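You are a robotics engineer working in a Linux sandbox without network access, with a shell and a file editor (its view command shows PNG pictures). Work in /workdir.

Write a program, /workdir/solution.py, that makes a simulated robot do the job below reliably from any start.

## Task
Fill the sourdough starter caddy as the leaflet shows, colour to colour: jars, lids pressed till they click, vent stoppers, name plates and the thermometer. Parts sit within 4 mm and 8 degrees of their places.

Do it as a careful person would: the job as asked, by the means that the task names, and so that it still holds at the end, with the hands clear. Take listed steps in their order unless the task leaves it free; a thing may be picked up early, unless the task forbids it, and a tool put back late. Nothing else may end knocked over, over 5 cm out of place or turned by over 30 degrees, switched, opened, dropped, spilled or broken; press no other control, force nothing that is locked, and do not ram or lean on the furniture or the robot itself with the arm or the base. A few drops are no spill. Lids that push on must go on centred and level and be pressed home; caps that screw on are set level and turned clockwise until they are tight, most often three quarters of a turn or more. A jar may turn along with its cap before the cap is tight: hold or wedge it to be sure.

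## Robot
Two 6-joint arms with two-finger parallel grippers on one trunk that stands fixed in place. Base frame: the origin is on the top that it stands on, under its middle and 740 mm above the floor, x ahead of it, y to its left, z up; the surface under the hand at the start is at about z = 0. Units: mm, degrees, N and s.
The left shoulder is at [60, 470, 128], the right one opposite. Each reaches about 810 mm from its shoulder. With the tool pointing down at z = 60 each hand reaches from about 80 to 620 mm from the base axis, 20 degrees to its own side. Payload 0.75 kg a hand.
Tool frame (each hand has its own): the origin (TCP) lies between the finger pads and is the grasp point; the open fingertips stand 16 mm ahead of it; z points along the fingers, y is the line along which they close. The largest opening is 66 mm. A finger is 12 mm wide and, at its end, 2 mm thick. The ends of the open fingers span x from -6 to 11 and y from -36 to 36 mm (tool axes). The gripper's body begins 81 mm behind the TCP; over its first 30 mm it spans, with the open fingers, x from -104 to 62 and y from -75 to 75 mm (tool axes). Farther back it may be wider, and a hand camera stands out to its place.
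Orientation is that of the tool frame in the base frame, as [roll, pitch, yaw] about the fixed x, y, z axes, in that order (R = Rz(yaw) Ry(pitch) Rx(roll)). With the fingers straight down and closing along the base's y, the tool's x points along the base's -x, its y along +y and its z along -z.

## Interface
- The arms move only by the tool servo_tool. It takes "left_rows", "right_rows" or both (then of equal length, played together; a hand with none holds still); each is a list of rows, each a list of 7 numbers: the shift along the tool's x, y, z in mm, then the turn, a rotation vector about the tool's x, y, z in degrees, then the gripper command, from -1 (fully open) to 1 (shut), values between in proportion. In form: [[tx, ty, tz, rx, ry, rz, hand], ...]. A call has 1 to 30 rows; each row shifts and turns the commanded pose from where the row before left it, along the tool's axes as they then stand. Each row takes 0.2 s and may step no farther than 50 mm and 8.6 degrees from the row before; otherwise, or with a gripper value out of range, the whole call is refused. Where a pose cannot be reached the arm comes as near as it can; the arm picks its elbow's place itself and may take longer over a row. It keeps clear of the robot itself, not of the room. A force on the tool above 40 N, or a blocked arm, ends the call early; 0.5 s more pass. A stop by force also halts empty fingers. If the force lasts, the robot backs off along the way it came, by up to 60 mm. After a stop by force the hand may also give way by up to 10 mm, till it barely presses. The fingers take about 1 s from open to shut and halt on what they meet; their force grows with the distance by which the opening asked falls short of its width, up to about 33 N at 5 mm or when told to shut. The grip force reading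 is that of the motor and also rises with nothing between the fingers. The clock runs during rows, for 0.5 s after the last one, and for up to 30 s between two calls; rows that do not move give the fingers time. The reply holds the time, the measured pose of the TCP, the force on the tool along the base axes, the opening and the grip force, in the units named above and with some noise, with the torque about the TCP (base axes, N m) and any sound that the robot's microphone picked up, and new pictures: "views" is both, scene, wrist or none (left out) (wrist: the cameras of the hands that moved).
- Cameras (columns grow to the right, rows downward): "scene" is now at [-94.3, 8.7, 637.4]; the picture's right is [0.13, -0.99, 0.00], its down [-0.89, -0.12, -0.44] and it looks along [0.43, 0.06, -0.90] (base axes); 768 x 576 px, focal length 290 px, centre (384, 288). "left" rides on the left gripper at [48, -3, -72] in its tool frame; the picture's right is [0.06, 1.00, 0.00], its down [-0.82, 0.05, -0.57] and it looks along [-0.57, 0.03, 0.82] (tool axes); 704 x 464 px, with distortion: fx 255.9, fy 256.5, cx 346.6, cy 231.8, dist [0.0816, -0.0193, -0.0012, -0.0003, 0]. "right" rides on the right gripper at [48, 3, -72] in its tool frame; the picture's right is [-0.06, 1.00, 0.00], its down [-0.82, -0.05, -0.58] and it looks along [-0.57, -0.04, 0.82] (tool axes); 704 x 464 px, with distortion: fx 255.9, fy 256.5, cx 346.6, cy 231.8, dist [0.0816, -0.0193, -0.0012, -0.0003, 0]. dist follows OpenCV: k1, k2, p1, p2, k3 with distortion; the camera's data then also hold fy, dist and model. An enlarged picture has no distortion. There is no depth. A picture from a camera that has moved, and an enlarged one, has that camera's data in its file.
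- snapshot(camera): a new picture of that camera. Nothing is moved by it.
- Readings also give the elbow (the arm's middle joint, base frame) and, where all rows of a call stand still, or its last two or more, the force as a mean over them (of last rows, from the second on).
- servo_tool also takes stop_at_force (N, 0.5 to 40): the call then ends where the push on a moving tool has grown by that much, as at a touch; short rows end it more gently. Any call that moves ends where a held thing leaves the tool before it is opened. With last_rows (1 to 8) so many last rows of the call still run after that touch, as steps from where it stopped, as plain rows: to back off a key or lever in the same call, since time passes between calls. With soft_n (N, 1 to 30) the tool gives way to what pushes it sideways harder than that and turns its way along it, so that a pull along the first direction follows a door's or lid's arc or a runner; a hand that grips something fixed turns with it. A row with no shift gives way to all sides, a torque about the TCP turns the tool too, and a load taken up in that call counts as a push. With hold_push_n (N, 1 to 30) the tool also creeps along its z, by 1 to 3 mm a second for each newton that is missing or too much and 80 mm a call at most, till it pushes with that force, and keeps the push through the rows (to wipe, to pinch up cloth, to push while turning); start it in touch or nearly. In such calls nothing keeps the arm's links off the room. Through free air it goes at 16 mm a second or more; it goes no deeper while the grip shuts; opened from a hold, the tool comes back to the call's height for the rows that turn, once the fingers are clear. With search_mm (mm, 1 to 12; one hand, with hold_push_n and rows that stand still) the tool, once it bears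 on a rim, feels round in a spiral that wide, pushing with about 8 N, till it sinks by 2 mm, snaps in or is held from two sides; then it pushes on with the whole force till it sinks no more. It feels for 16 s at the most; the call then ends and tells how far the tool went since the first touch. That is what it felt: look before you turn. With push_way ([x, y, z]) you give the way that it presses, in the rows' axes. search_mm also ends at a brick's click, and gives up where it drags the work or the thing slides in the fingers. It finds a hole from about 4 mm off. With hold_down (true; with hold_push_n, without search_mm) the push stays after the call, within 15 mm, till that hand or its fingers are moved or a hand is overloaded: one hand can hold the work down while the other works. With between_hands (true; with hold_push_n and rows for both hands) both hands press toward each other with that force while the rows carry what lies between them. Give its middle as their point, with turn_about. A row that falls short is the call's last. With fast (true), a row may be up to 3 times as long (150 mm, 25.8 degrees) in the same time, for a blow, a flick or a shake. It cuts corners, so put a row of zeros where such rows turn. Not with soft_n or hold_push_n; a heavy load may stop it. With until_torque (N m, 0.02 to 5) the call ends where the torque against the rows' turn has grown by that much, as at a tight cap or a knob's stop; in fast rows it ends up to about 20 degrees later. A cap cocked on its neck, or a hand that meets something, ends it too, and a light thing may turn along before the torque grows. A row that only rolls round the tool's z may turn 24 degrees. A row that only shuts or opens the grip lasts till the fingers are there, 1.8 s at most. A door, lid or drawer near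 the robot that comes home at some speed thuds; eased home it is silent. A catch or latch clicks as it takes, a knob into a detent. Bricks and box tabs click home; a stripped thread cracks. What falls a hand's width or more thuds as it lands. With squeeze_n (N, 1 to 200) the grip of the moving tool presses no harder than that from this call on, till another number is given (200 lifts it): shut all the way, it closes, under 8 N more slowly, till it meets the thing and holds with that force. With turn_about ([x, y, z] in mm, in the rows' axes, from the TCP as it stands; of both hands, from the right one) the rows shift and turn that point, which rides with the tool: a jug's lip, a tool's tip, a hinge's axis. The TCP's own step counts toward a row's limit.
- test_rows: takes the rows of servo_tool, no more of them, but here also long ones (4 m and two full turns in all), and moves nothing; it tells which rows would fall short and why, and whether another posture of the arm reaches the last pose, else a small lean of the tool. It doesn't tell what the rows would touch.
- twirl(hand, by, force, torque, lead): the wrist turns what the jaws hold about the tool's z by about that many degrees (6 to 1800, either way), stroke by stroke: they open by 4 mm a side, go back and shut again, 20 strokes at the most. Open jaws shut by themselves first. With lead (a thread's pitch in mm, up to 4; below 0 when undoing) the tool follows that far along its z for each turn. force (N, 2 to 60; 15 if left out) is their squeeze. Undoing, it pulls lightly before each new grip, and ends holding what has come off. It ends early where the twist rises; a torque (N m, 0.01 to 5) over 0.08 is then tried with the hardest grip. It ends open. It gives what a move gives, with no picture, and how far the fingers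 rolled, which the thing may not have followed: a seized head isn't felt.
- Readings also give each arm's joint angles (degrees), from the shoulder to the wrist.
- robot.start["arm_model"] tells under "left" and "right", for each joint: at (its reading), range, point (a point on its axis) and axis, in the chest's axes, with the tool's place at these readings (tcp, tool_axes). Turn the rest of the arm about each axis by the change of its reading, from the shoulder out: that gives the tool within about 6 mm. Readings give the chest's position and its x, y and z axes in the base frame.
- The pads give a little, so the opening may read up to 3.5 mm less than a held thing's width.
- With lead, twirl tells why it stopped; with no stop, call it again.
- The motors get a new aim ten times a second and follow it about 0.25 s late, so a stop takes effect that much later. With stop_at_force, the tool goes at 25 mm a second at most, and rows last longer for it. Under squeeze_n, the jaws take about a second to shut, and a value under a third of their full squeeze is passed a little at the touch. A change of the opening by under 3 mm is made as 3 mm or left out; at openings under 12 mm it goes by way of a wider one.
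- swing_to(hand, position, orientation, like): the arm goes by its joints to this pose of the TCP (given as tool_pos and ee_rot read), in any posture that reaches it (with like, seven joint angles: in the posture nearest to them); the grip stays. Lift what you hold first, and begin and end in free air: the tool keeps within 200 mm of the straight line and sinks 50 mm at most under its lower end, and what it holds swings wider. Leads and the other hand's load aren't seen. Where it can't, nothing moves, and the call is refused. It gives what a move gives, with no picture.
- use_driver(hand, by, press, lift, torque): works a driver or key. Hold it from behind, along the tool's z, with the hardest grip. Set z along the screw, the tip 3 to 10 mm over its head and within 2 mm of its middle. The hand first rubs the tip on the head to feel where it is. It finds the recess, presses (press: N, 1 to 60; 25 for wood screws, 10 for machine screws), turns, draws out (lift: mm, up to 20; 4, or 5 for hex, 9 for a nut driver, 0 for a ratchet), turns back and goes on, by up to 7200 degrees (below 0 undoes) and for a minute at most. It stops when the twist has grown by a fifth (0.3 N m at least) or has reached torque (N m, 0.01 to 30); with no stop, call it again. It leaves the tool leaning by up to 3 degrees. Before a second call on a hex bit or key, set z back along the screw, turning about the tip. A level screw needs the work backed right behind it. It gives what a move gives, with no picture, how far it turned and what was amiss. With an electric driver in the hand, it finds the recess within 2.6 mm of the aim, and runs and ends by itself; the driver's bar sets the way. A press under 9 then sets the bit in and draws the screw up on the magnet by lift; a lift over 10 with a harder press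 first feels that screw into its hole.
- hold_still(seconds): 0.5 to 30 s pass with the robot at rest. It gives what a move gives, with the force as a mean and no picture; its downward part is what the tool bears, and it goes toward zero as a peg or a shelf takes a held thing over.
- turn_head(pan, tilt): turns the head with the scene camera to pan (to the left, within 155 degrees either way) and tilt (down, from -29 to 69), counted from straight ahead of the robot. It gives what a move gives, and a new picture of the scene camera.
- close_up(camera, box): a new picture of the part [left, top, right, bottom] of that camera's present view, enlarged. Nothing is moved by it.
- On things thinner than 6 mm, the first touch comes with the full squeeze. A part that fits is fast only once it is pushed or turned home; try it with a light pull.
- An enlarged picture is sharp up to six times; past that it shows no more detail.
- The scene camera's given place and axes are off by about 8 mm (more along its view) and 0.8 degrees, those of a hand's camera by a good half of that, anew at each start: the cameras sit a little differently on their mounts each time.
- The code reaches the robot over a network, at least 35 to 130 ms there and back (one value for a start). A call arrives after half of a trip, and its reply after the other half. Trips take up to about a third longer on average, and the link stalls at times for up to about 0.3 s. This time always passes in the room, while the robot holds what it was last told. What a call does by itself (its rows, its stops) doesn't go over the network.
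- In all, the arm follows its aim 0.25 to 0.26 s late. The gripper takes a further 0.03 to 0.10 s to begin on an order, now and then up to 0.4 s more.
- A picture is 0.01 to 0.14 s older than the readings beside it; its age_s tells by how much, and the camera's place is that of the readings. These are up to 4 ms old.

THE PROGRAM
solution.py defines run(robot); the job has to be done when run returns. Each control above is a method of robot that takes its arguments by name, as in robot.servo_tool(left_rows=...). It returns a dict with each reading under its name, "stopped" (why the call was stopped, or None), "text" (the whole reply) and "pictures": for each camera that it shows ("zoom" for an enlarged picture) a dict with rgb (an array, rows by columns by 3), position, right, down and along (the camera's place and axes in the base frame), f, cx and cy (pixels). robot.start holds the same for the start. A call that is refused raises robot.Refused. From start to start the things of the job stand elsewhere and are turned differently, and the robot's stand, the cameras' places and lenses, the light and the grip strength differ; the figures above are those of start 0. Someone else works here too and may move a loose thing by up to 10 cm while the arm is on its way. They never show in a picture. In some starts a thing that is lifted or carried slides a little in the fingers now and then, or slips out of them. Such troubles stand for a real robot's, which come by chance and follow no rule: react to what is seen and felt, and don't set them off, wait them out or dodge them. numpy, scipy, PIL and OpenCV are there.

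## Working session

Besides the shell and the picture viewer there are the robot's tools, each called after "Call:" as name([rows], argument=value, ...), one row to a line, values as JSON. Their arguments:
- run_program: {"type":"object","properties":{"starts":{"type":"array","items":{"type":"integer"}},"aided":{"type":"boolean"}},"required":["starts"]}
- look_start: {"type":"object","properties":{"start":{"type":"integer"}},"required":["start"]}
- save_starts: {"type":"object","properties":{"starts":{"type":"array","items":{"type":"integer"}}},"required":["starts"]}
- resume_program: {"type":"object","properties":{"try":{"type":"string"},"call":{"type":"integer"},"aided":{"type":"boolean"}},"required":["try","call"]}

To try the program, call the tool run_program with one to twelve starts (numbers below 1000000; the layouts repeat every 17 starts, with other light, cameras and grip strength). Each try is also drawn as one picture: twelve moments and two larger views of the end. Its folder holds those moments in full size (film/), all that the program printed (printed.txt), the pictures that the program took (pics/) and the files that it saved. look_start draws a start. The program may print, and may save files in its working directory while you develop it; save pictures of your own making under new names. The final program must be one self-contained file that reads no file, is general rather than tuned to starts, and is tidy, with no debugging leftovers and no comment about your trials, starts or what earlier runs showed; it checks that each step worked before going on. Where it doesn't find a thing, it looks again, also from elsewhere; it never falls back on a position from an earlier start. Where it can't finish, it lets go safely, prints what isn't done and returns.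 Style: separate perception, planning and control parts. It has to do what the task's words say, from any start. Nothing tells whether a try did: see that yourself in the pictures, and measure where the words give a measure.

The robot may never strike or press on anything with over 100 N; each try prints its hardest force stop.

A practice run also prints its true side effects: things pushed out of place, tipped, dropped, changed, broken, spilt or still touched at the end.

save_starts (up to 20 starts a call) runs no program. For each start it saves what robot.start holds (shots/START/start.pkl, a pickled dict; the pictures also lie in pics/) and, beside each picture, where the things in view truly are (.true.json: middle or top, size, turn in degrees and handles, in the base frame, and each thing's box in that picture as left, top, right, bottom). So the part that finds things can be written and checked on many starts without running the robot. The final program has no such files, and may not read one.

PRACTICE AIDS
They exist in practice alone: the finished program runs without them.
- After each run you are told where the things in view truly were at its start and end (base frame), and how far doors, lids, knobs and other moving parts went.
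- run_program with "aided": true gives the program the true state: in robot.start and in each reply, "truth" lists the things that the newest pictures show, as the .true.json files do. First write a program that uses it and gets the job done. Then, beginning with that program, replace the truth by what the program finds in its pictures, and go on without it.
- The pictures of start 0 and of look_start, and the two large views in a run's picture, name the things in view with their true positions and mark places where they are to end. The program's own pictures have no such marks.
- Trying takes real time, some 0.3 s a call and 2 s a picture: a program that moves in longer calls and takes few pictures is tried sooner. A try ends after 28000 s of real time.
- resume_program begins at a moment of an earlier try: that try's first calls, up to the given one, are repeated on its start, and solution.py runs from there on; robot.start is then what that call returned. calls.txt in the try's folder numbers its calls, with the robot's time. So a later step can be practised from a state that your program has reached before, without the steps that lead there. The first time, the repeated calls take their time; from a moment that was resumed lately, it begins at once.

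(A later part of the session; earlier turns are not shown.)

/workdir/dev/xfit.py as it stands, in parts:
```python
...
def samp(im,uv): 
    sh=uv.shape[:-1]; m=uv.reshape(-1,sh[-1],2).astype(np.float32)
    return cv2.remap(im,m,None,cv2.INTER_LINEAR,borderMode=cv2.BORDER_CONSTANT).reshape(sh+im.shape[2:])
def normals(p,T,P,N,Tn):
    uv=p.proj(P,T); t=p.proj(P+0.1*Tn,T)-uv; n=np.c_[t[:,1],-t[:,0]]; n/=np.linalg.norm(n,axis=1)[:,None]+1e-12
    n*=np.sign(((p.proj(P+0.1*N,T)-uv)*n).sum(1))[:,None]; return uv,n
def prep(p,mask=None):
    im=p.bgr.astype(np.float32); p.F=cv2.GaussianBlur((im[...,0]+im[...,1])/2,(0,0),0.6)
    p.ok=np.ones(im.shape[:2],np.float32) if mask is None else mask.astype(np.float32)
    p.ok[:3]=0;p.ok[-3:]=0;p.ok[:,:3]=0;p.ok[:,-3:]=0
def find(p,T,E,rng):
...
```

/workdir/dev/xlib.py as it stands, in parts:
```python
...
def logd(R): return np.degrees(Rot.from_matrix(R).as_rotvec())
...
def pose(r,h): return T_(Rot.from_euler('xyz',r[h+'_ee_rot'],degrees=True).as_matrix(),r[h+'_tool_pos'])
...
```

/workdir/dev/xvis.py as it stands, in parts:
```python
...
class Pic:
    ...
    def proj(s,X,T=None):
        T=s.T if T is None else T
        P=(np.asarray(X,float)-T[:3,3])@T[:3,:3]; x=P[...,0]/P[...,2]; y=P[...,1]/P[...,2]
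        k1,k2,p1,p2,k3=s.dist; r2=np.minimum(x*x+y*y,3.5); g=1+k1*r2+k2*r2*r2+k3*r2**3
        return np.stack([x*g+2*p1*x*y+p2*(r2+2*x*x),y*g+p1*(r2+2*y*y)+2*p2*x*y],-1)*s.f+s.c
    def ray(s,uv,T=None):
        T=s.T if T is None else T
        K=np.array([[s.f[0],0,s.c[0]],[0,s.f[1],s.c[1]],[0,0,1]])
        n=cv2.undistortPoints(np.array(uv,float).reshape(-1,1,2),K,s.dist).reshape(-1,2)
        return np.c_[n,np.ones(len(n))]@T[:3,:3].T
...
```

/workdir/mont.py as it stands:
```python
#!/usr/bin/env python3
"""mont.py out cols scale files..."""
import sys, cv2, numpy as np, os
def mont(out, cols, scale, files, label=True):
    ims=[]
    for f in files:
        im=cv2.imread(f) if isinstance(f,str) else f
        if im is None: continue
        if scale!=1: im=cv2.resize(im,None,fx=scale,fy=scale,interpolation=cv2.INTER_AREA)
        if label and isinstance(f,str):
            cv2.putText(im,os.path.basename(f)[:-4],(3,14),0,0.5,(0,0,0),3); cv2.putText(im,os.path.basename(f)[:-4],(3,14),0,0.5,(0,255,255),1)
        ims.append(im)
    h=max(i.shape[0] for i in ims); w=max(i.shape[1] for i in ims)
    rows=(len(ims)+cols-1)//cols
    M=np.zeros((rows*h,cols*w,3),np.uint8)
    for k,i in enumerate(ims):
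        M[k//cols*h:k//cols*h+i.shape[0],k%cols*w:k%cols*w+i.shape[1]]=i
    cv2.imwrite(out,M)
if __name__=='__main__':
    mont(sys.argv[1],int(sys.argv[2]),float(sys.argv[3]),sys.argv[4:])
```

```bash
cd /workdir && python3 mont.py v/all17a.png 3 0.66 runs/007_start{34,35,36,37,38,39,40,41}/pics/003_scene.png runs/008_start59/pics/003_scene.png && python3 mont.py v/all17b.png 3 0.66 runs/007_start{43,44,45,46}/pics/003_scene.png runs/008_start{47,48,49,50}/pics/003_scene.png; ls runs/007_start34 runs/007_start34/pics; cat shots/0/pics/000_scene.true.json | head -60
```

```text
runs/007_start34:
calls.txt
film
film.png
log.pkl
log.txt
pics
printed.txt
solution.py

runs/007_start34/pics:
000_left.json
000_left.png
000_right.json
000_right.png
000_scene.json
000_scene.png
003_scene.json
003_scene.png
004_zoom.json
004_zoom.png
005_zoom.json
005_zoom.png
006_zoom.json
006_zoom.png
007_zoom.json
007_zoom.png
008_zoom.json
008_zoom.png
009_zoom.json
009_zoom.png
011_left.json
011_left.png
012_zoom.json
012_zoom.png
013_left.json
013_left.png
015_zoom.json
015_zoom.png
016_left.json
016_left.png
020_right.json
020_right.png
021_zoom.json
021_zoom.png
022_right.json
022_right.png
023_zoom.json
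023_zoom.png
024_right.json
024_right.png
{"time_s": 0.0, "things": [{"name": "starter caddy", "centre": [263.0, 107.0, 32.0], "size": [326.0, 134.0, 64.0], "yaw": 171.0, "tilt": 0, "foot_top_z": [0.0, 64.0], "box": [309, 200, 400, 325]}, {"name": "rye starter jar", "centre": [600.0, 504.0, 26.0], "size": [52.0, 52.0, 78.0], "yaw": 94.0, "tilt": 90, "foot_top_z": [-11.0, 62.0], "box": [232, 131, 256, 163]}, {"name": "vent stopper", "centre": [294.0, -71.0, 23.0], "size": [18.0, 18.0, 26.0], "yaw": -34.0, "tilt": 0, "foot_top_z": [10.0, 36.0], "box": [427, 245, 435, 254]}, {"name": "rye name plate", "centre": [268.0, 423.0, 28.0], "size": [52.0, 5.0, 36.0], "yaw": -87.0, "tilt": 0, "foot_top_z": [10.0, 46.0], "box": [220, 235, 246, 244]}, {"name": "wheat starter jar", "centre": [391.0, 358.0, 49.0], "size": [52.0, 52.0, 78.0], "yaw": 179.0, "tilt": 0, "foot_top_z": [10.0, 88.0], "box": [254, 181, 284, 216]}, {"name": "vent stopper", "centre": [510.0, -187.0, 23.0], "size": [18.0, 18.0, 26.0], "yaw": 43.0, "tilt": 0, "foot_top_z": [10.0, 36.0], "box": [473, 182, 481, 192]}, {"name": "wheat name plate", "centre": [317.0, 526.0, 28.0], "size": [52.0, 5.0, 36.0], "yaw": -87.0, "tilt": 0, "foot_top_z": [10.0, 46.0], "box": [188, 216, 214, 225]}, {"name": "spelt starter jar", "centre": [59.0, 311.0, 39.0], "size": [52.0, 52.0, 78.0], "yaw": 176.0, "tilt": 0, "foot_top_z": [0.0, 78.0], "box": [231, 306, 268, 339]}, {"name": "vent stopper", "centre": [456.0, -206.0, 23.0], "size": [18.0, 18.0, 26.0], "yaw": -24.0, "tilt": 0, "foot_top_z": [10.0, 36.0], "box": [481, 198, 489, 208]}, {"name": "spelt name plate", "centre": [262.0, 523.0, 28.0], "size": [52.0, 5.0, 36.0], "yaw": -87.0, "tilt": 0, "foot_top_z": [10.0, 46.0], "box": [180, 234, 207, 242]}, {"name": "barley starter jar",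 "centre": [342.0, 283.0, 39.0], "size": [52.0, 52.0, 78.0], "yaw": -76.0, "tilt": 0, "foot_top_z": [0.0, 78.0], "box": [280, 201, 308, 235]}, {"name": "vent stopper", "centre": [319.0, -251.0, 23.0], "size": [18.0, 18.0, 26.0], "yaw": -108.0, "tilt": 0, "foot_top_z": [10.0, 36.0], "box": [500, 243, 510, 252]}, {"name": "barley name plate", "centre": [323.0, 427.0, 28.0], "size": [52.0, 5.0, 36.0], "yaw": -87.0, "tilt": 0, "foot_top_z": [10.0, 46.0], "box": [226, 217, 251, 226]}, {"name": "dial thermometer", "centre": [476.0, -26.0, 10.0], "size": [34.0, 34.0, 118.0], "yaw": 94.0, "tilt": 82, "foot_top_z": [-15.0, 35.0], "box": [411, 174, 423, 215]}, {"name": "red jar lid", "centre": [388.0, -387.0, 9.0], "size": [55.0, 55.0, 18.0], "yaw": 0.0, "tilt": 0, "foot_top_z": [0.0, 18.0], "box": [542, 224, 566, 244]}, {"name": "yellow jar lid", "centre": [103.0, -68.0, 9.0], "size": [55.0, 55.0, 18.0], "yaw": 124.0, "tilt": 0, "foot_top_z": [0.0, 18.0], "box": [413, 314, 438, 339]}]}
```

View /workdir/v/all17a.png

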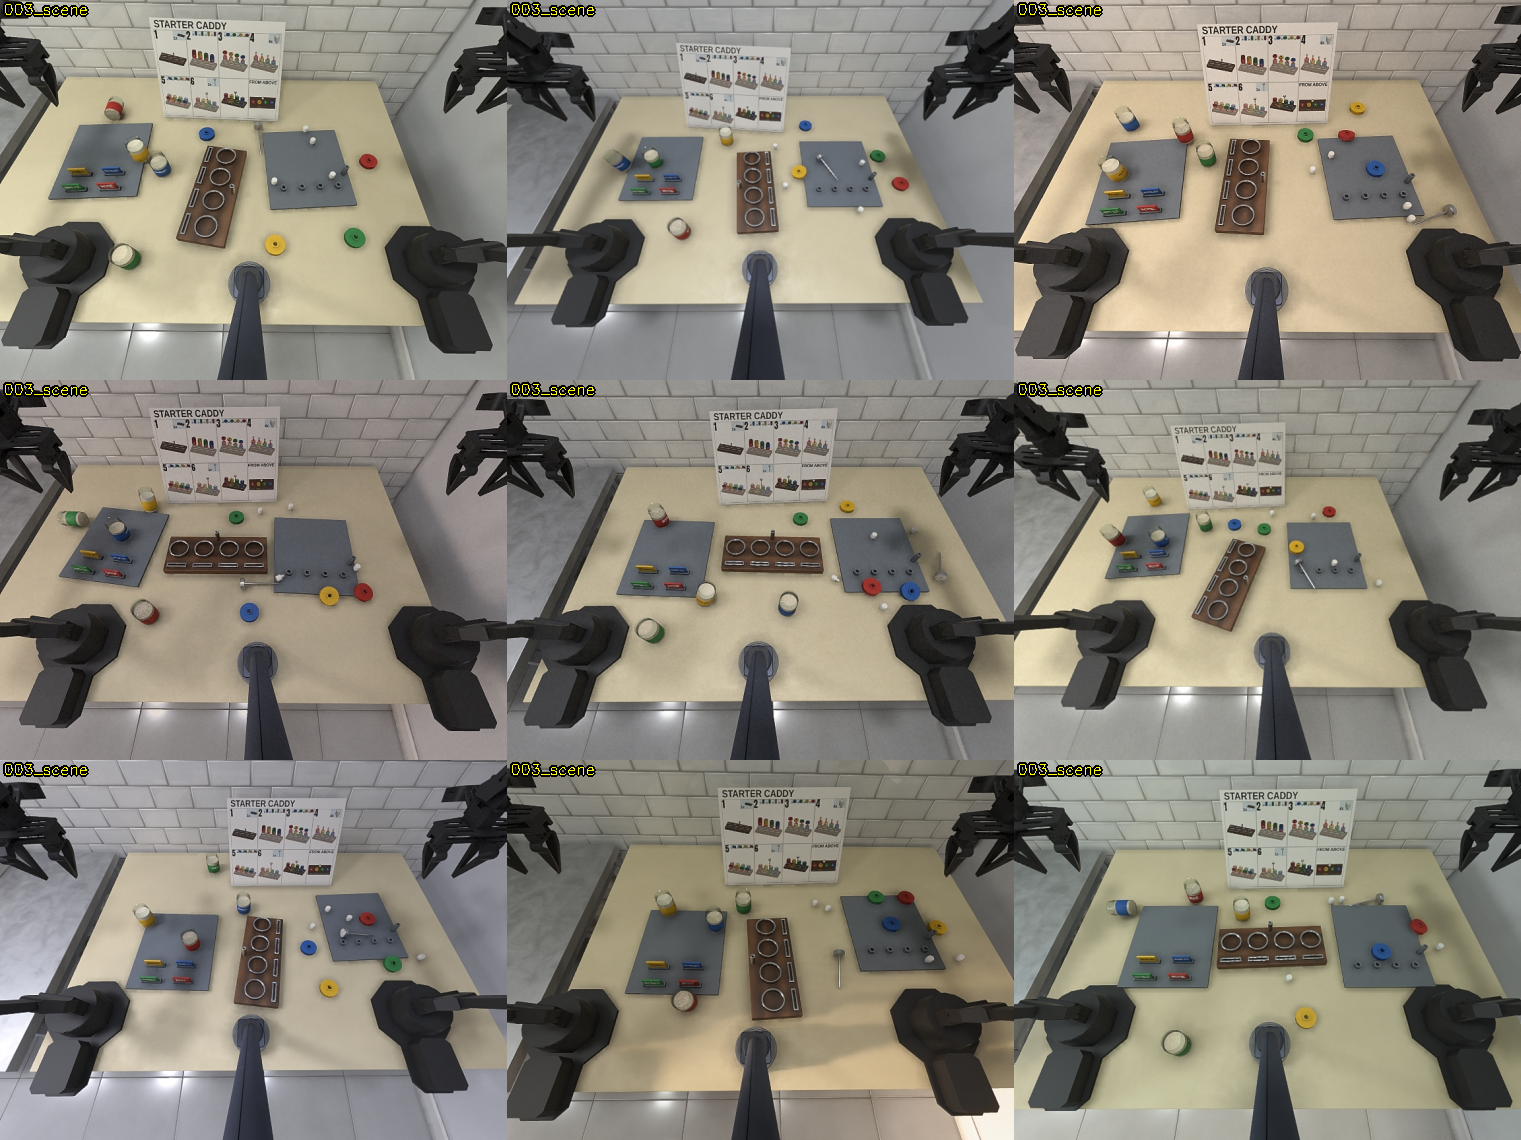

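View /workdir/v/all17b.png

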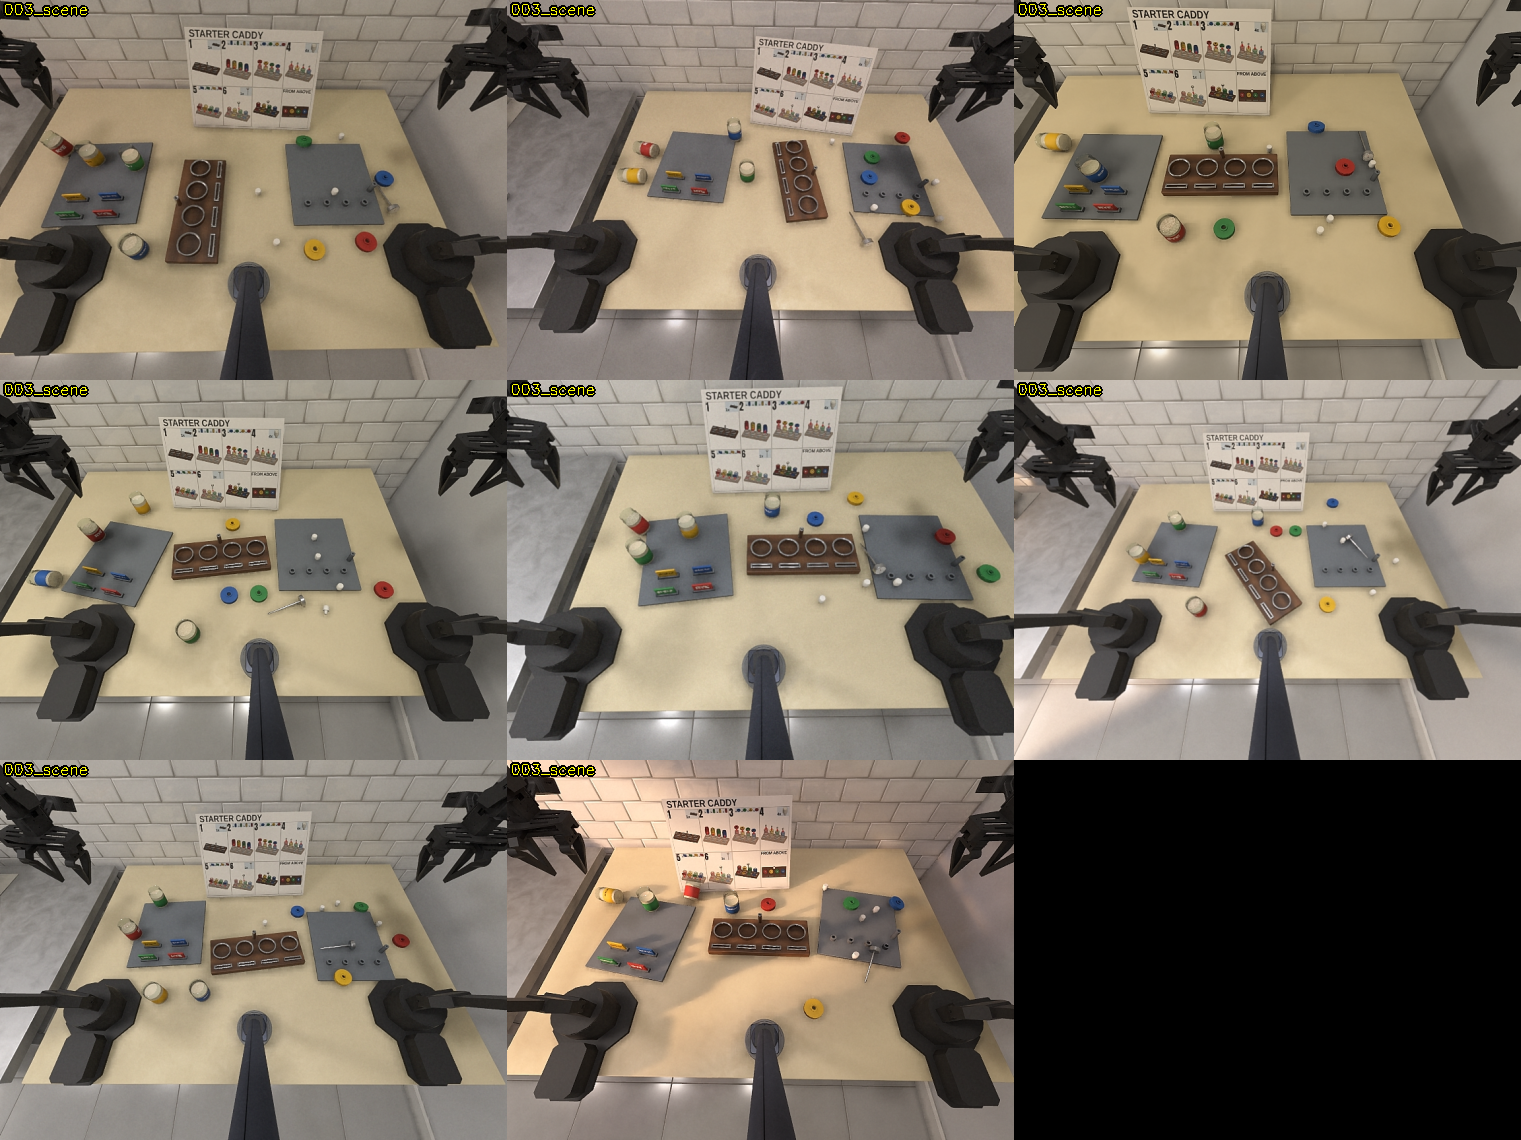

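```bash
cd /workdir && python3 - <<'E'
import json
for s in range(17):
    t=json.load(open(f'shots/{s}/pics/000_scene.true.json'))['things']
    o=[]
    for x in t:
        n=x['name']; c=x['centre']
        if 'plate' in n and 'rye' not in n: continue
        k='C' if 'caddy' in n else 'J'+n[0] if 'starter jar' in n else 'S' if 'stopper' in n else 'P' if 'plate' in n else 'T' if 'therm' in n else 'L'+n[0]
        o.append(f"{k}({c[0]:.0f},{c[1]:.0f}"+(f",y{x['yaw']:.0f}" if k in 'CP' else '')+(f",t{x['tilt']}" if x['tilt'] else '')+')')
    print(s,' '.join(sorted(o)))
E
python3 mont.py v/f.png 2 1 runs/007_start34/pics/{011_left,012_zoom,013_left,016_left}.png
```

```text
0 C(263,107,y171) Jb(342,283) Jr(600,504,t90) Js(59,311) Jw(391,358) Lr(388,-387) Ly(103,-68) P(268,423,y-87) S(294,-71) S(319,-251) S(456,-206) S(510,-187) T(476,-26,t82)
1 C(275,15,y3) Jb(379,525,t13) Jr(117,248) Js(387,395) Jw(509,135) Lr(296,-515) Ly(345,-147,t14) P(258,317,y-90) S(189,-337) S(285,-92) S(378,-386) S(470,-63) T(359,-258,t82)
2 C(310,67,y177) Jb(549,484) Jr(486,277) Js(397,192) Jw(334,457) Lr(497,-269,t22) Ly(637,-335) P(212,332,y-85) S(188,-399) S(223,-393) S(353,-141) S(404,-203) T(197,-467,t82)
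3 C(335,130,y-90) Jb(408,459) Jr(128,306) Js(476,652,t90) Jw(553,396,t14) Lr(203,-318,t13) Ly(189,-212,t18) P(255,440,y-98) S(250,-71,t90) S(282,-311) S(529,-13) S(550,-126) T(229,-8,t88)
4 C(342,-45,y-92) Jb(155,-84) Jr(479,348) Js(79,289) Jw(184,152,t16) Lr(218,-345) Ly(564,-341) P(217,253,y-92) S(153,-364) S(250,-243,t90) S(408,-395) S(440,-549) T(301,-594,t82)
5 C(235,135,y162) Jb(395,415) Jr(401,587) Js(483,264) Jw(626,510) Lr(567,-249) Ly(370,-95) P(281,408,y-86) S(221,-362) S(295,-222) S(533,-176) S(550,-5) T(250,-119,t88)
6 C(244,-34,y-7) Jb(460,27) Jr(292,199) Js(689,163) Jw(393,376) Lr(403,-434) Ly(137,-244) P(158,211,y-92) S(242,-571) S(370,-224) S(400,-361) S(443,-291) T(332,-381,t82)
7 C(241,-46,y4) Jb(377,129) Jr(116,184,t13) Js(461,42) Jw(441,293) Lr(504,-534) Ly(379,-606) P(171,184,y-91) S(249,-518) S(259,-622) S(453,-247) S(476,-205) T(222,-247,t82)
8 C(287,-6,y-88) Jb(432,494,t90) Jr(492,257) Js(1,224) Jw(414,88) Lr(360,-486,t16) Ly(69,-97) P(180,255,y-90) S(180,-57) S(283,-524) S(470,-216) S(475,-253) T(466,-336,t88)
9 C(218,143,y-1) Jb(92,291) Jr(428,613,t14) Js(366,359) Jw(383,490) Lr(110,-321) Ly(89,-176) P(189,398,y-88) S(107,-75) S(258,-256) S(264,-29) S(487,-325) T(256,-410,t82)
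10 C(327,-136,y-173) Jb(519,95) Jr(439,421,t90) Js(333,41) Jw(320,436,t90) Lr(527,-578) Ly(210,-494) P(258,196,y-95) S(171,-576) S(204,-371) S(310,-618) S(494,-285) T(144,-313,t82)
11 C(335,130,y-90) Jb(332,489) Jr(157,238) Js(459,162) Jw(454,664,t90) Lr(354,-231) Ly(170,-320) P(221,426,y-92) S(157,-137) S(189,-166) S(358,-309) S(427,-9) T(440,-301,t82)
12 C(330,126,y-84) Jb(246,689,t90) Jr(422,584) Js(70,195) Jw(564,454) Lr(205,-394) Ly(480,94) P(195,453,y-103) S(139,-202,t90) S(208,-251) S(319,-199) S(401,-199) T(150,-82,t82)
13 C(323,-118,y-90) Jb(498,-36) Jr(430,392,t16) Js(315,350) Jw(407,224) Lr(378,-568) Ly(553,-328) P(209,163,y-84) S(174,-160) S(217,-371) S(221,-290) S(406,-325) T(310,-321,t77)
14 C(238,33,y-147) Jb(527,50) Jr(121,241) Js(496,390) Jw(328,497) Lr(473,-31) Ly(137,-199) P(239,337,y-96) S(178,-363) S(309,-488) S(403,-300) S(492,-240) T(374,-356,t82)
15 C(263,-7,y-83) Jb(111,170) Jr(338,453) Js(499,390) Jw(104,308) Lr(313,-550) Ly(163,-295) P(240,271,y-87) S(386,-485) S(392,-42) S(467,-278) S(494,-347) T(281,-299,t82)
16 C(326,18,y-91) Jb(454,118) Jr(516,267,t55) Js(455,412) Jw(497,578,t90) Lr(474,-12) Ly(89,-139) P(204,384,y-101) S(252,-283) S(399,-336) S(438,-393) S(547,-228) T(224,-327,t77)
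```

View /workdir/v/f.png

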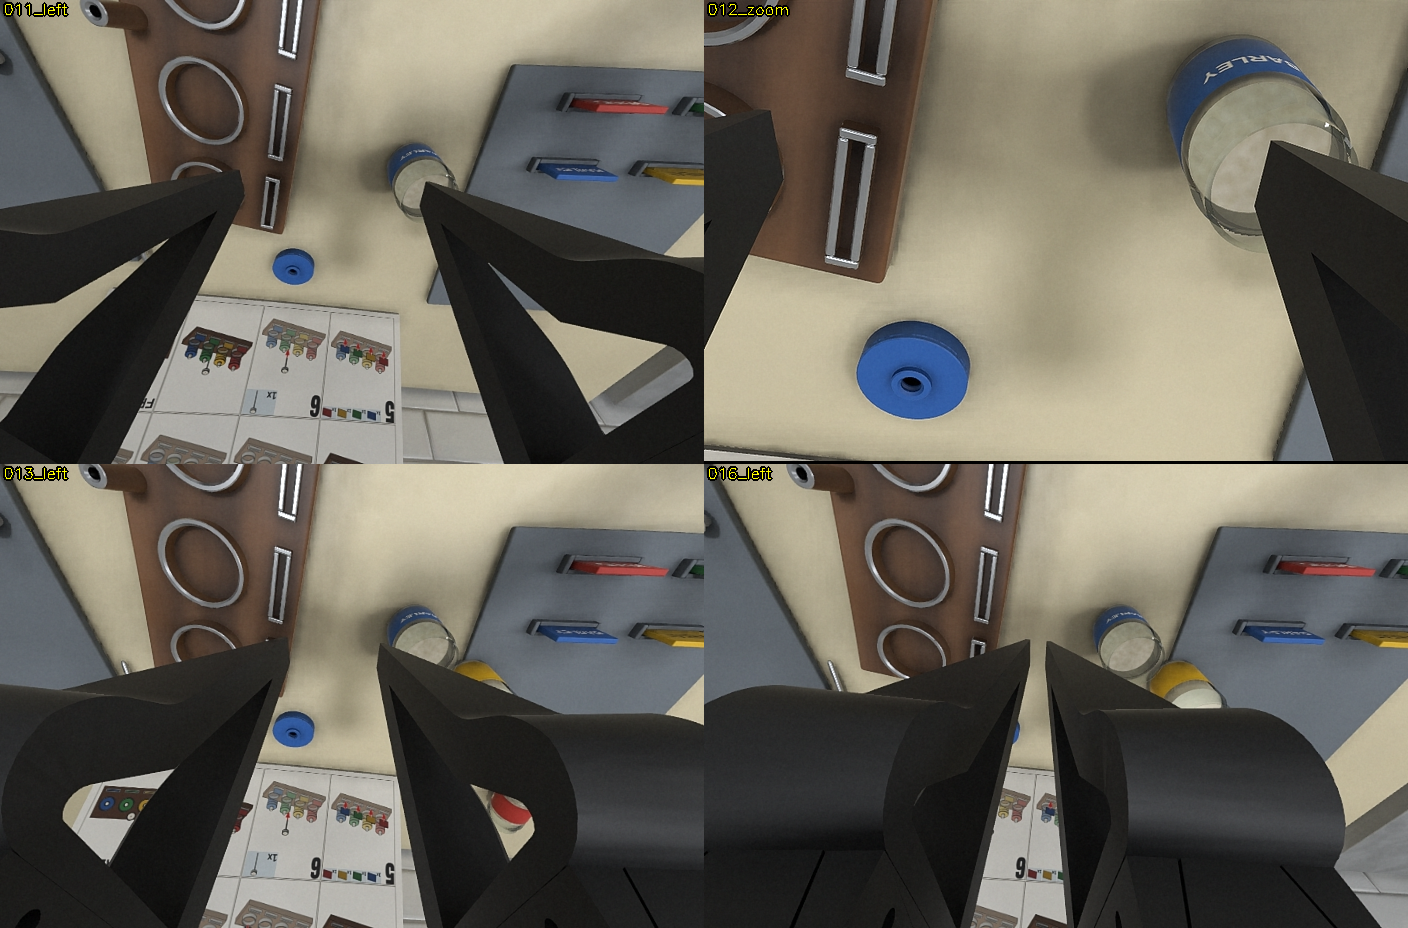

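```bash
cd /workdir/dev && python3 - <<'E'
from xvis import *
L=pickle.load(open('../runs/007_start34/log.pkl','rb'))
for i in (11,13,16): print(i,L[i][0],L[i][2]['left_width'])
def tool(i,h='left'):
    p=Pic(f'../runs/007_start34/pics/{i:03d}_{h}.png'); p.T=np.linalg.inv(pose(L[i][2],h))@p.T; return p
def ony(p,uv,y):
    d=p.ray(uv); return p.T[:3,3]+d*((y-p.T[1,3])/d[:,1:2])
p=tool(11); print(p.T)
print(ony(p,[(238,171),(243,192),(115,463),(45,234),(0,232),(217,211),(57,301),(0,308)],-33))
print(ony(p,[(427,181),(421,204),(500,463),(578,258),(650,255),(443,224),(560,320),(690,365)],33))
p=tool(13)
print(ony(p,[(286,174),(289,197),(198,463),(180,238),(120,233),(40,265),(4,350),(8,385),(55,463)],-16.5))
print(ony(p,[(382,179),(378,200),(416,463),(460,254),(515,252),(562,290),(577,350),(570,390),(520,463)],16.5))
p=tool(16)
print(ony(p,[(325,176),(326,199),(275,463),(270,240),(225,246),(190,300),(180,380),(215,463)],-3.3))
print(ony(p,[(343,177),(342,199),(364,463),(380,247),(403,250),(420,300),(422,385),(400,463)],3.3))
# triangulate outer points between openings 33 and 6.6
def tri(uv1,uv2,s):
    a=tool(13);b=tool(16); d1=a.ray([uv1])[0]; d2=b.ray([uv2])[0]; o1=a.T[:3,3]-[0,s*16.5,0]; o2=b.T[:3,3]-[0,s*3.3,0]
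    t=np.linalg.lstsq(np.c_[d1,-d2],o2-o1,rcond=None)[0]; return o1+d1*t[0]
print(tri((62,222),(162,230),-1),tri((563,250),(470,246),1))
E
cd ..; python3 mont.py v/f.png 2 0.8 runs/006_start12/pics/{014,016,019,020}_zoom.png
```

```text
11 servo_tool 65.9
13 servo_tool 32.9
16 servo_tool 5.9
[[  0.06  -0.82  -0.57  48.23]
 [  1.     0.05   0.04  -2.9 ]
 [ -0.    -0.57   0.82 -71.82]
 [  0.     0.     0.     1.  ]]
[[ 16.81 -33.     1.52]
 [  9.75 -33.     2.07]
 [ -3.44 -33.   -58.49]
 [ 29.88 -33.   -48.7 ]
 [ 32.1  -33.   -51.5 ]
 [ 13.26 -33.   -15.63]
 [ 23.01 -33.   -51.65]
 [ 26.29 -33.   -55.2 ]]
[[  6.18  33.    27.36]
 [ -4.47  33.    27.25]
 [-20.9   33.   -53.36]
 [ 24.25  33.   -41.5 ]
 [ 30.16  33.   -47.78]
 [  1.75  33.     1.93]
 [ 14.53  33.   -45.15]
 [ 23.54  33.   -56.88]]
[[ 21.88 -16.5  -10.28]
 [ 14.84 -16.5   -9.07]
 [ 10.43 -16.5  -62.17]
 [ 33.7  -16.5  -53.3 ]
 [ 37.55 -16.5  -57.98]
 [ 38.76 -16.5  -62.25]
 [ 36.62 -16.5  -65.13]
 [ 35.21 -16.5  -65.85]
 [ 29.72 -16.5  -67.01]]
[[  0.73  16.5   39.83]
 [-11.44  16.5   42.26]
 [-24.94  16.5  -52.89]
 [ 22.99  16.5  -40.42]
 [ 31.03  16.5  -49.64]
 [ 32.1   16.5  -55.97]
 [ 29.36  16.5  -59.67]
 [ 26.25  16.5  -61.2 ]
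 [ 14.7   16.5  -62.76]]
[[ 1871.01    -3.3  -3970.58]
 [ 2539.65    -3.3  -4390.77]
 [ 1645.63    -3.3   -321.91]
 [  621.5     -3.3   -661.29]
 [  410.49    -3.3   -373.78]
 [  405.29    -3.3   -232.77]
 [  493.64    -3.3   -153.87]
 [  787.41    -3.3   -126.72]]
[[-5713.28     3.3  12779.66]
 [-6670.65     3.3  12124.28]
 [-2010.01     3.3    517.18]
 [ -797.75     3.3   1079.95]
 [ -511.52     3.3    720.56]
 [ -493.98     3.3    493.88]
 [ -636.42     3.3    347.18]
 [-1013.24     3.3    289.97]]
[-287.69 -544.44  393.31] [ 485.63 -655.9  -657.47]
```

View /workdir/v/f.png

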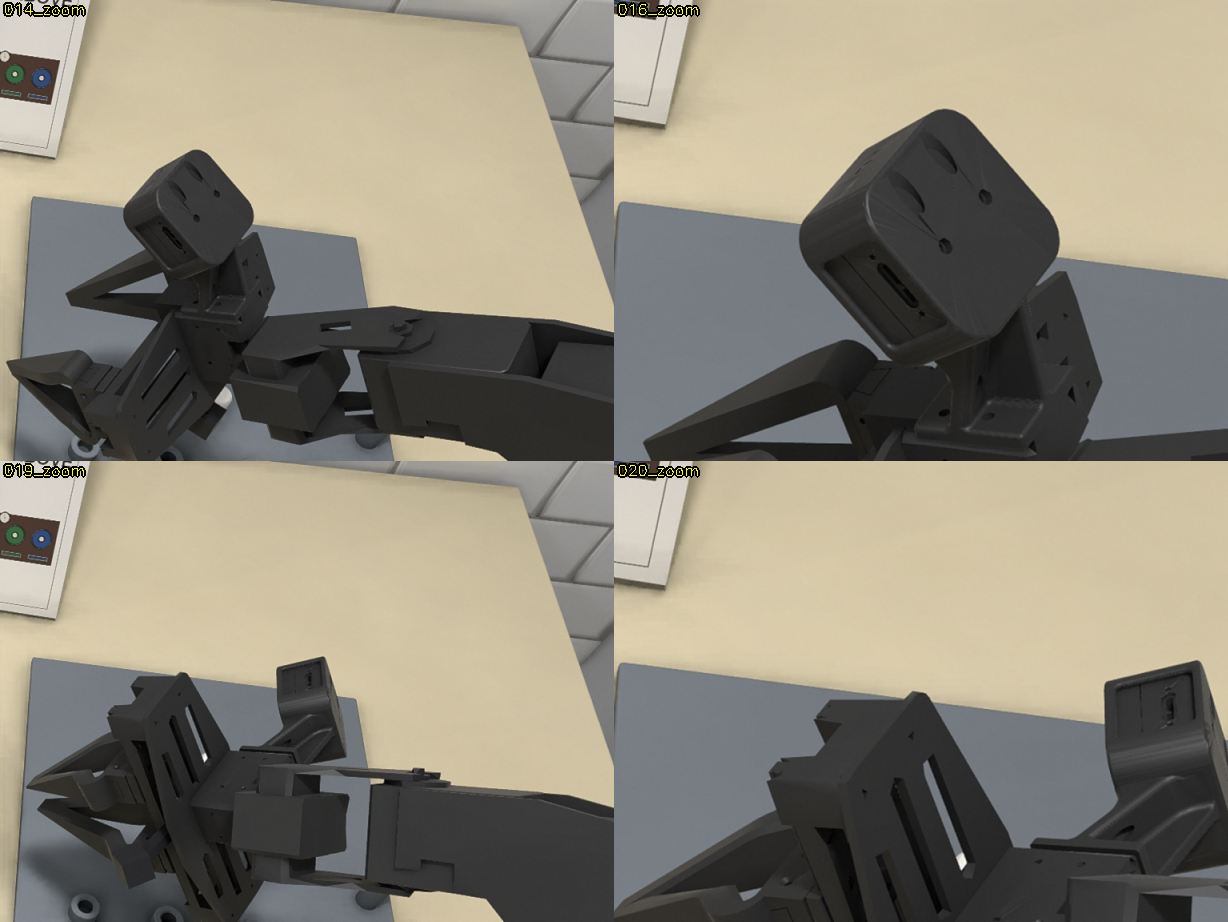

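```bash
cd /workdir; python3 mont.py v/f.png 2 0.9 runs/006_start12/pics/{005,007,012,055}_zoom.png; cat runs/006_start12/pics/005_zoom.json; cat runs/007_start34/pics/012_zoom.json
```

```text
{"position": [140.7, -204.8, 158.6], "right": [-0.9158, 0.4002, -0.0323], "down": [0.3671, 0.8672, 0.3365], "along": [0.1627, 0.2964, -0.9411], "f": 1136.9, "cx": 293.7, "cy": 611.0, "age_s": 0.03}{"position": [248.6, 200.5, 271.9], "right": [-0.06, 0.9982, 0.0018], "down": [0.8181, 0.0482, 0.5729], "along": [0.5719, 0.0359, -0.8196], "f": 698.3, "cx": 353.3, "cy": 276.0, "age_s": 0.125}
```

View /workdir/v/f.png

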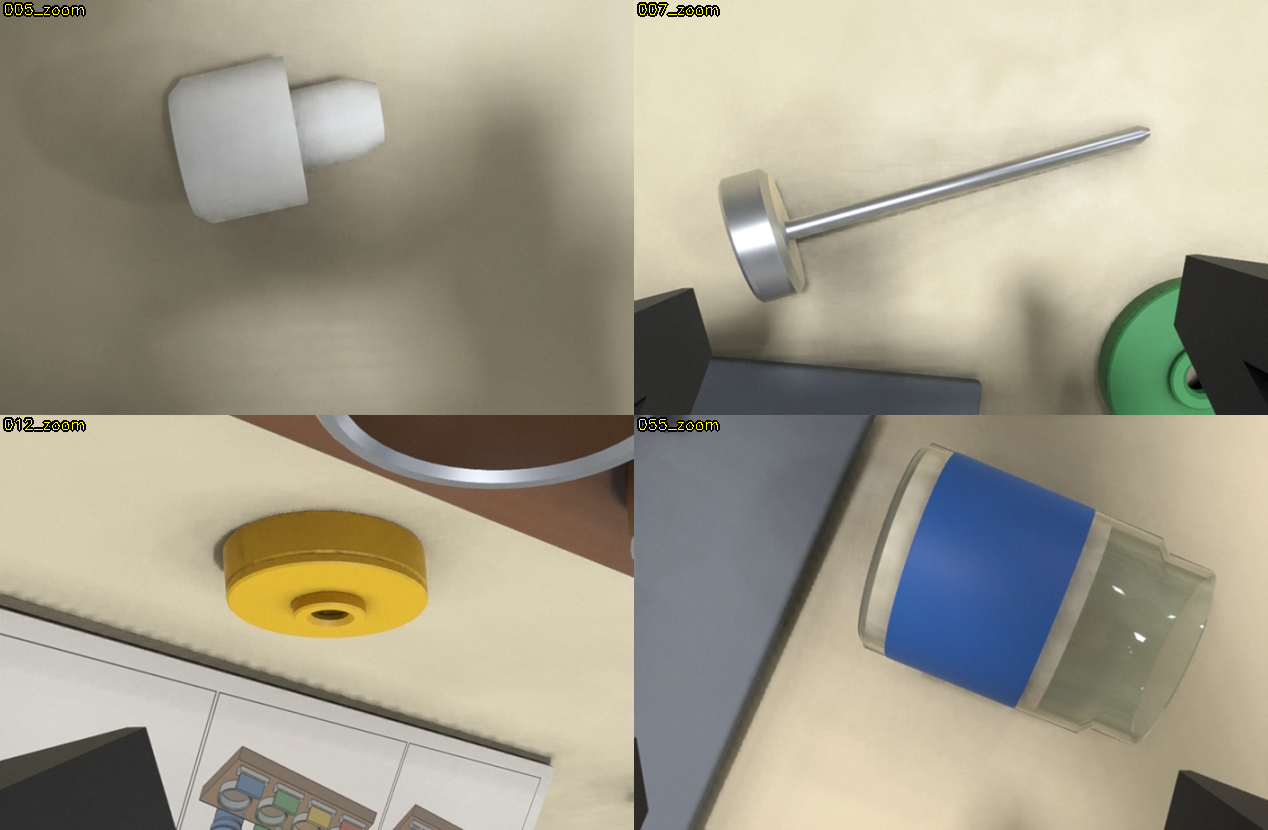

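```bash
cd /workdir/dev && cat > a4.py <<'E'
from xfit import *
F0=dict(xa=6,xt=-6,xb=-19,xc=21,oc=30,ot=2,xm=-12.5,xd=21)
def fedges(g,w):
    P=[];N=[];Tn=[]
    def line(a,b,nn,n,s):
        m=np.array([1,s,1]); o=np.array([0,w/2,0]); a=(a+o)*m; b=(b+o)*m
        t=((np.arange(n)+.5)/n)[:,None]; P.append(a*(1-t)+b*t); N.append(np.tile(nn*m,(n,1))); Tn.append(np.tile((b-a)/np.linalg.norm(b-a),(n,1)))
    for s in (1,-1):
        line([g['xt']+1,0,16],[g['xa']-1,0,16],[0,-1,0],10,s)
        line([g['xt'],0,16],[g['xm'],0,-17],[-1,-1,0],8,s)
        line([g['xm'],0,-17],[g['xb'],0,-50],[-1,-1,0],8,s)
        line([g['xa'],g['ot'],16],[g['xc'],g['oc'],-40],[1,0,0],14,s)
    P=np.vstack(P); return P,np.vstack(N).astype(float),np.vstack(Tn),np.zeros(len(P))
def ffit(ps,X,g,coarse=True):
    if coarse:
        p=ps[0]; P,N,Tn,K=fedges(g,p.w); a=np.arange(-10,10.1,1.); D=np.array(np.meshgrid(a,a,a[::2])).reshape(3,-1).T
        uv,n=normals(p,X,P,N,Tn); U=p.proj(P[None]-D[:,None],X); F=cv2.GaussianBlur(np.minimum(p.F,75),(0,0),2)
        sc=(samp(F,U+3*n)-samp(F,U-3*n)).sum(1); X=X.copy(); X[:3,3]+=D[sc.argmax()]
    for rng in (8,5,3,2):
        obs=[(p,fedges(g,p.w)) for p in ps]; obs=[(p,E[0],*find(p,X,E,rng*(2 if p.f[0]>400 else 1))) for p,E in obs]
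        def res(x): return np.concatenate([((p.proj(P,X@T_(rv(x[:3]),x[3:]))-m)*n).sum(1)[ok] for p,P,m,n,ok in obs]+[x[:3]*.3])
        s=least_squares(res,np.zeros(6),loss='cauchy',f_scale=rng/3); X=X@T_(rv(s.x[:3]),s.x[3:])
    return X,obs,np.median(abs(s.fun))
if __name__=='__main__':
    sets=[]
    for run in sorted(glob.glob('../runs/00[78]_*')):
        L=pickle.load(open(run+'/log.pkl','rb'))
        for h in ('left','right'):
            ps=[]
            for f in sorted(glob.glob(f'{run}/pics/*_{h}.png'))[1:3]:
                i=int(f.split('/')[-1][:3])
                for ff in (f,f'{run}/pics/{i+1:03d}_zoom.png',):
                    try: p=Pic(ff)
                    except: continue
                    p.w=L[i][2][h+'_width']; p.w=66 if p.w>65 else p.w; p.T=np.linalg.inv(pose(L[i][2],h))@p.T; prep(p); del p.bgr; ps.append(p)
            sets.append([h,ps,ps[0].T,ps[0].T])
    g=dict(F0)
    for it in range(4):
        O=[]
        for S in sets:
            S[3],obs,med=ffit(S[1],S[3],g,it==0); O.append(obs)
            if it==3: print(S[0],S[3][:3,3]-S[2][:3,3],logd(S[3][:3,:3]@S[2][:3,:3].T),'%.2f'%med,[p.w for p in S[1]][-1])
        keys=list(g); A=np.zeros((len(keys),)*2); b=np.zeros(len(keys))
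        for S,obs in zip(sets,O):
            def res(x):
                gg={k:g[k]+v for k,v in zip(keys,x[6:])}; X=S[3]@T_(rv(x[:3]),x[3:6])
                return np.concatenate([((p.proj(fedges(gg,p.w)[0],X)-m)*n).sum(1)[ok]*2 for p,P,m,n,ok in obs]+[(X[:3,3]-S[2][:3,3])/4,logd(X[:3,:3]@S[2][:3,:3].T)/.5])
            r=res(np.zeros(6+len(keys))); J=np.array([(res(e*1e-3)-r)/1e-3 for e in np.eye(6+len(keys))]).T; w=1/(1+r*r); w[-6:]=1
            H=J.T@(J*w[:,None]); v=J.T@(w*r); K=H[6:,:6]@np.linalg.inv(H[:6,:6]); A+=H[6:,6:]-K@H[:6,6:]; b+=v[6:]-K@v[:6]
        d=-np.linalg.solve(A+np.eye(len(keys))*.2,b); g={k:round(float(g[k]+v),2) for k,v in zip(keys,d)}; print(g)
    D=np.array([np.r_[S[3][:3,3]-S[2][:3,3],logd(S[3][:3,:3]@S[2][:3,:3].T)] for S in sets]); print(D.mean(0),D.std(0))
    ims=[]
    for S in sets[:2]:
        for p in S[1][:2]:
            im=cv2.imread(p.file)
            for u in p.proj(fedges(g,p.w)[0],S[3]): cv2.circle(im,tuple(int(x) for x in np.clip(u,-999,999).round()),1,(0,0,255),-1)
            ims.append(im)
    mont('../v/f.png',2,.8,ims)
    p=sets[0][1][0]; X=sets[0][3]
    def ony(uv,y):
        d=p.ray(uv,X); return X[:3,3]+d*((y-X[1,3])/d[:,1:2])
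    print(ony([(238,171),(243,192),(115,463),(45,234),(217,211)],-33)[:,::2].tolist())
    print(ony([(427,181),(421,204),(500,463),(578,258),(650,255),(443,224)],33)[:,::2].round(1).tolist())
    print(ony([(180,238),(120,233),(40,265),(4,350),(8,385),(55,463)],-16.5)[:,::2].round(1).tolist())
E
time python3 a4.py
```

```text
Traceback (most recent call last):
  File "/workdir/dev/a4.py", line 35, in <module>
    p.w=L[i][2][h+'_width']; p.w=66 if p.w>65 else p.w; p.T=np.linalg.inv(pose(L[i][2],h))@p.T; prep(p); del p.bgr; ps.append(p)
        ~~~~~~~^^^^^^^^^^^^
KeyError: 'right_width'

real	0m0.454s
user	0m0.550s
sys	0m0.057s
```

View /workdir/v/f.png

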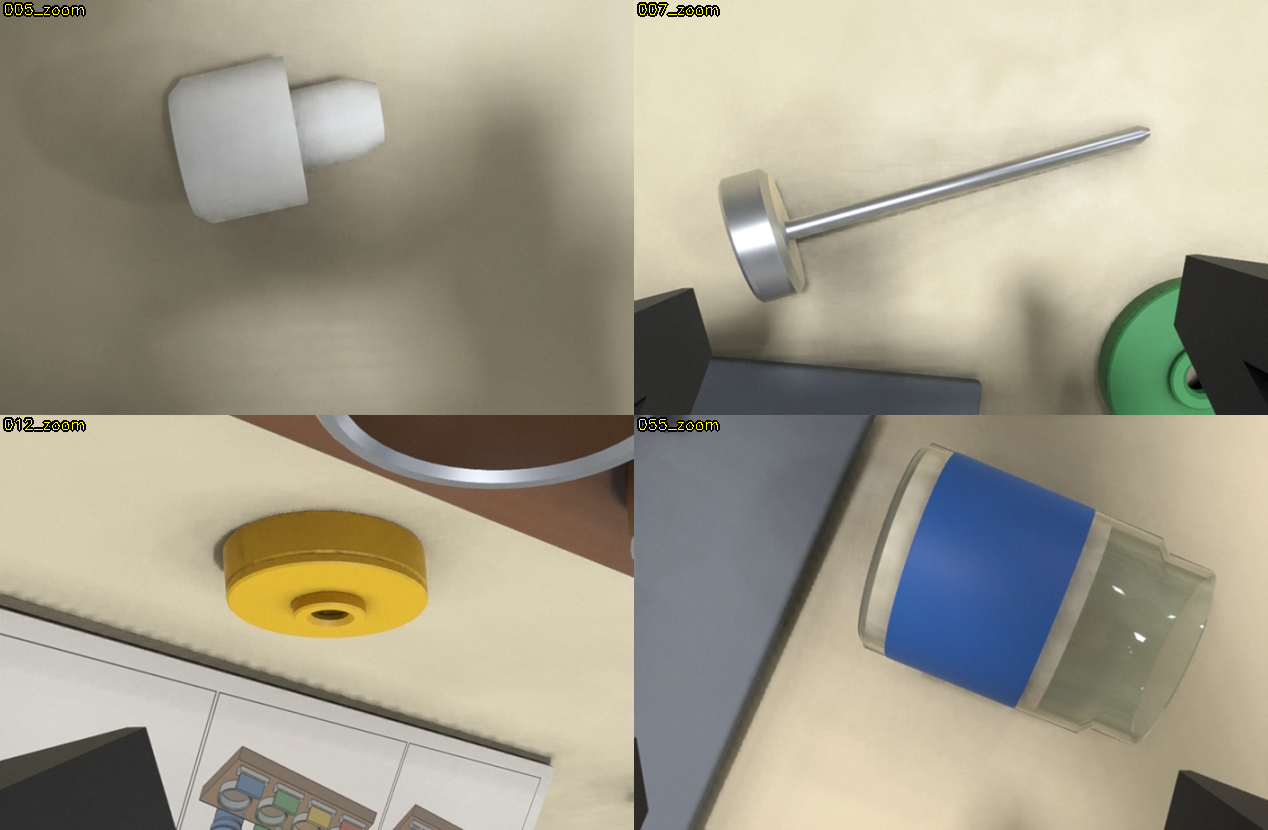

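```bash
cd /workdir/dev && python3 - <<'E'
s=open('a4.py').read()
a=s.index("            for f in sorted(glob.glob(f'{run}/pics/*_{h}.png'))[1:3]"); b=s.index("            sets.append")
s=s[:a]+'''            R=[l[2] for l in L[1:] if h in l[2]['pictures']]; fs=sorted(glob.glob(f'{run}/pics/*.png'))
            for f,r in zip(sorted(glob.glob(f'{run}/pics/*_{h}.png'))[1:3],R):
                for ff in (f,fs[fs.index(f)+1]):
                    p=Pic(ff); p.w=r[h+'_width']; p.w=66 if p.w>65 else p.w; p.T=np.linalg.inv(pose(r,h))@p.T; prep(p); del p.bgr; ps.append(p)
'''+s[b:]
open('a4.py','w').write(s)
E
time python3 a4.py
```

```text
{'xa': 8.69, 'xt': -3.08, 'xb': -14.46, 'xc': 25.52, 'oc': 28.14, 'ot': 4.15, 'xm': -8.82, 'xd': 21.0}
{'xa': 9.1, 'xt': -2.68, 'xb': -9.03, 'xc': 30.67, 'oc': 25.87, 'ot': 5.52, 'xm': -5.89, 'xd': 21.0}
{'xa': 9.6, 'xt': -2.32, 'xb': -5.7, 'xc': 34.02, 'oc': 25.34, 'ot': 6.07, 'xm': -4.01, 'xd': 21.0}
left [-5.42  5.27 -0.3 ] [-0.12  1.66  0.69] 0.35 32.9
right [-1.94 -0.6  -1.08] [-0.78  1.22 -0.44] 0.27 32.9
left [-1.33 -0.55 -0.03] [1.08 1.04 0.85] 0.36 33.1
right [0.87 0.82 0.36] [-1.72  0.83 -0.11] 0.29 33.1
left [10.29  6.59  0.02] [ 0.88 -2.78  0.92] 0.33 32.9
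right [-1.34  0.36  2.06] [-2.14  2.43 -0.62] 0.31 32.9
left [6.04 7.33 4.77] [ 1.5  -3.52  0.27] 0.35 33.1
right [ 0.72  1.43 -2.27] [-0.19  1.41 -0.24] 0.31 33.1
left [-1.23  0.1  -8.45] [ 0.45  3.37 -0.96] 0.36 33.0
right [-4.29 -1.11  3.92] [-0.25  0.36  0.47] 0.27 33.0
left [-3.67  2.07 -2.3 ] [ 0.28  0.13 -0.38] 0.21 33.0
right [ 0.88 -4.28 -6.24] [ 0.4   1.36 -0.52] 0.25 33.0
left [-1.41  4.1  -6.08] [-0.68  1.04  0.4 ] 0.28 33.0
right [-3.77 -3.41  6.06] [ 0.37 -0.62 -0.  ] 0.25 33.0
left [  1.43   3.91 -14.37] [-0.54  2.28  0.15] 0.32 33.1
right [-5.02 -2.03 12.57] [-0.67 -0.33 -0.41] 0.23 33.1
left [-6.3   1.01  6.27] [ 0.31 -0.98  0.25] 0.26 33.0
right [-3.32 -0.61  1.42] [-0.2   0.91  0.21] 0.21 33.0
left [-0.15 -1.03 -2.6 ] [1.32 1.27 0.55] 0.37 33.1
right [5.53 5.67 3.76] [ 0.62 -3.74  0.62] 0.27 33.1
left [-2.23 -0.15  1.87] [0.85 0.77 0.35] 0.30 33.0
right [-5.63 -0.56 -5.13] [-0.93  0.14 -0.29] 0.34 33.0
left [-3.2  -4.57  4.68] [ 0.18 -2.21 -3.57] 0.46 33.0
right [ 1.19 -2.17 -1.31] [-0.03  2.1  -0.37] 0.22 33.0
left [-0.3   1.13 -7.96] [0.51 2.58 0.49] 0.27 32.9
right [-3.99 -1.2   0.53] [-1.21  0.46 -0.93] 0.23 32.9
left [-2.89  0.09  0.81] [ 0.45  0.78 -0.25] 0.26 33.0
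right [-4.67 -3.75  3.25] [ 0.37 -0.69  0.3 ] 0.19 33.0
left [ 5.89 -6.63  6.43] [ 0.18 -3.24 -0.03] 0.21 33.0
right [-2.42 -0.11 -8.93] [-0.17  0.92  0.45] 0.21 33.0
left [ 8.04 -3.32 -7.46] [-0.96 -2.71  0.14] 0.31 33.0
right [-10.94   2.34  -0.62] [0.03 4.02 0.71] 0.39 33.0
left [-0.62  2.76 -2.  ] [-0.19  0.91  0.34] 0.25 33.0
right [-4.44 -1.39 10.57] [-0.28 -0.95  0.28] 0.21 33.0
{'xa': 9.96, 'xt': -1.97, 'xb': -4.96, 'xc': 34.82, 'oc': 24.33, 'ot': 6.36, 'xm': -3.46, 'xd': 21.0}
[-1.17  0.22 -0.23 -0.04  0.3  -0.02] [4.31 3.19 5.65 0.79 1.9  0.78]
[[9.076803714721386, 14.561297268813092], [0.9744136881345753, 15.200923061956559], [-15.827147261036309, -54.97075019891558], [22.594336679814877, -44.42094745084401], [4.464962978144847, -5.505476392294014]]
[[8.8, 14.1], [-0.5, 14.6], [-17.4, -54.3], [22.6, -45.6], [27.6, -51.1], [4.2, -7.4]]
[[23.9, -46.1], [29.0, -52.7], [30.5, -58.6], [27.5, -62.5], [25.5, -63.4], [18.1, -64.8]]
real	0m12.411s
user	0m11.978s
sys	0m0.607s
```

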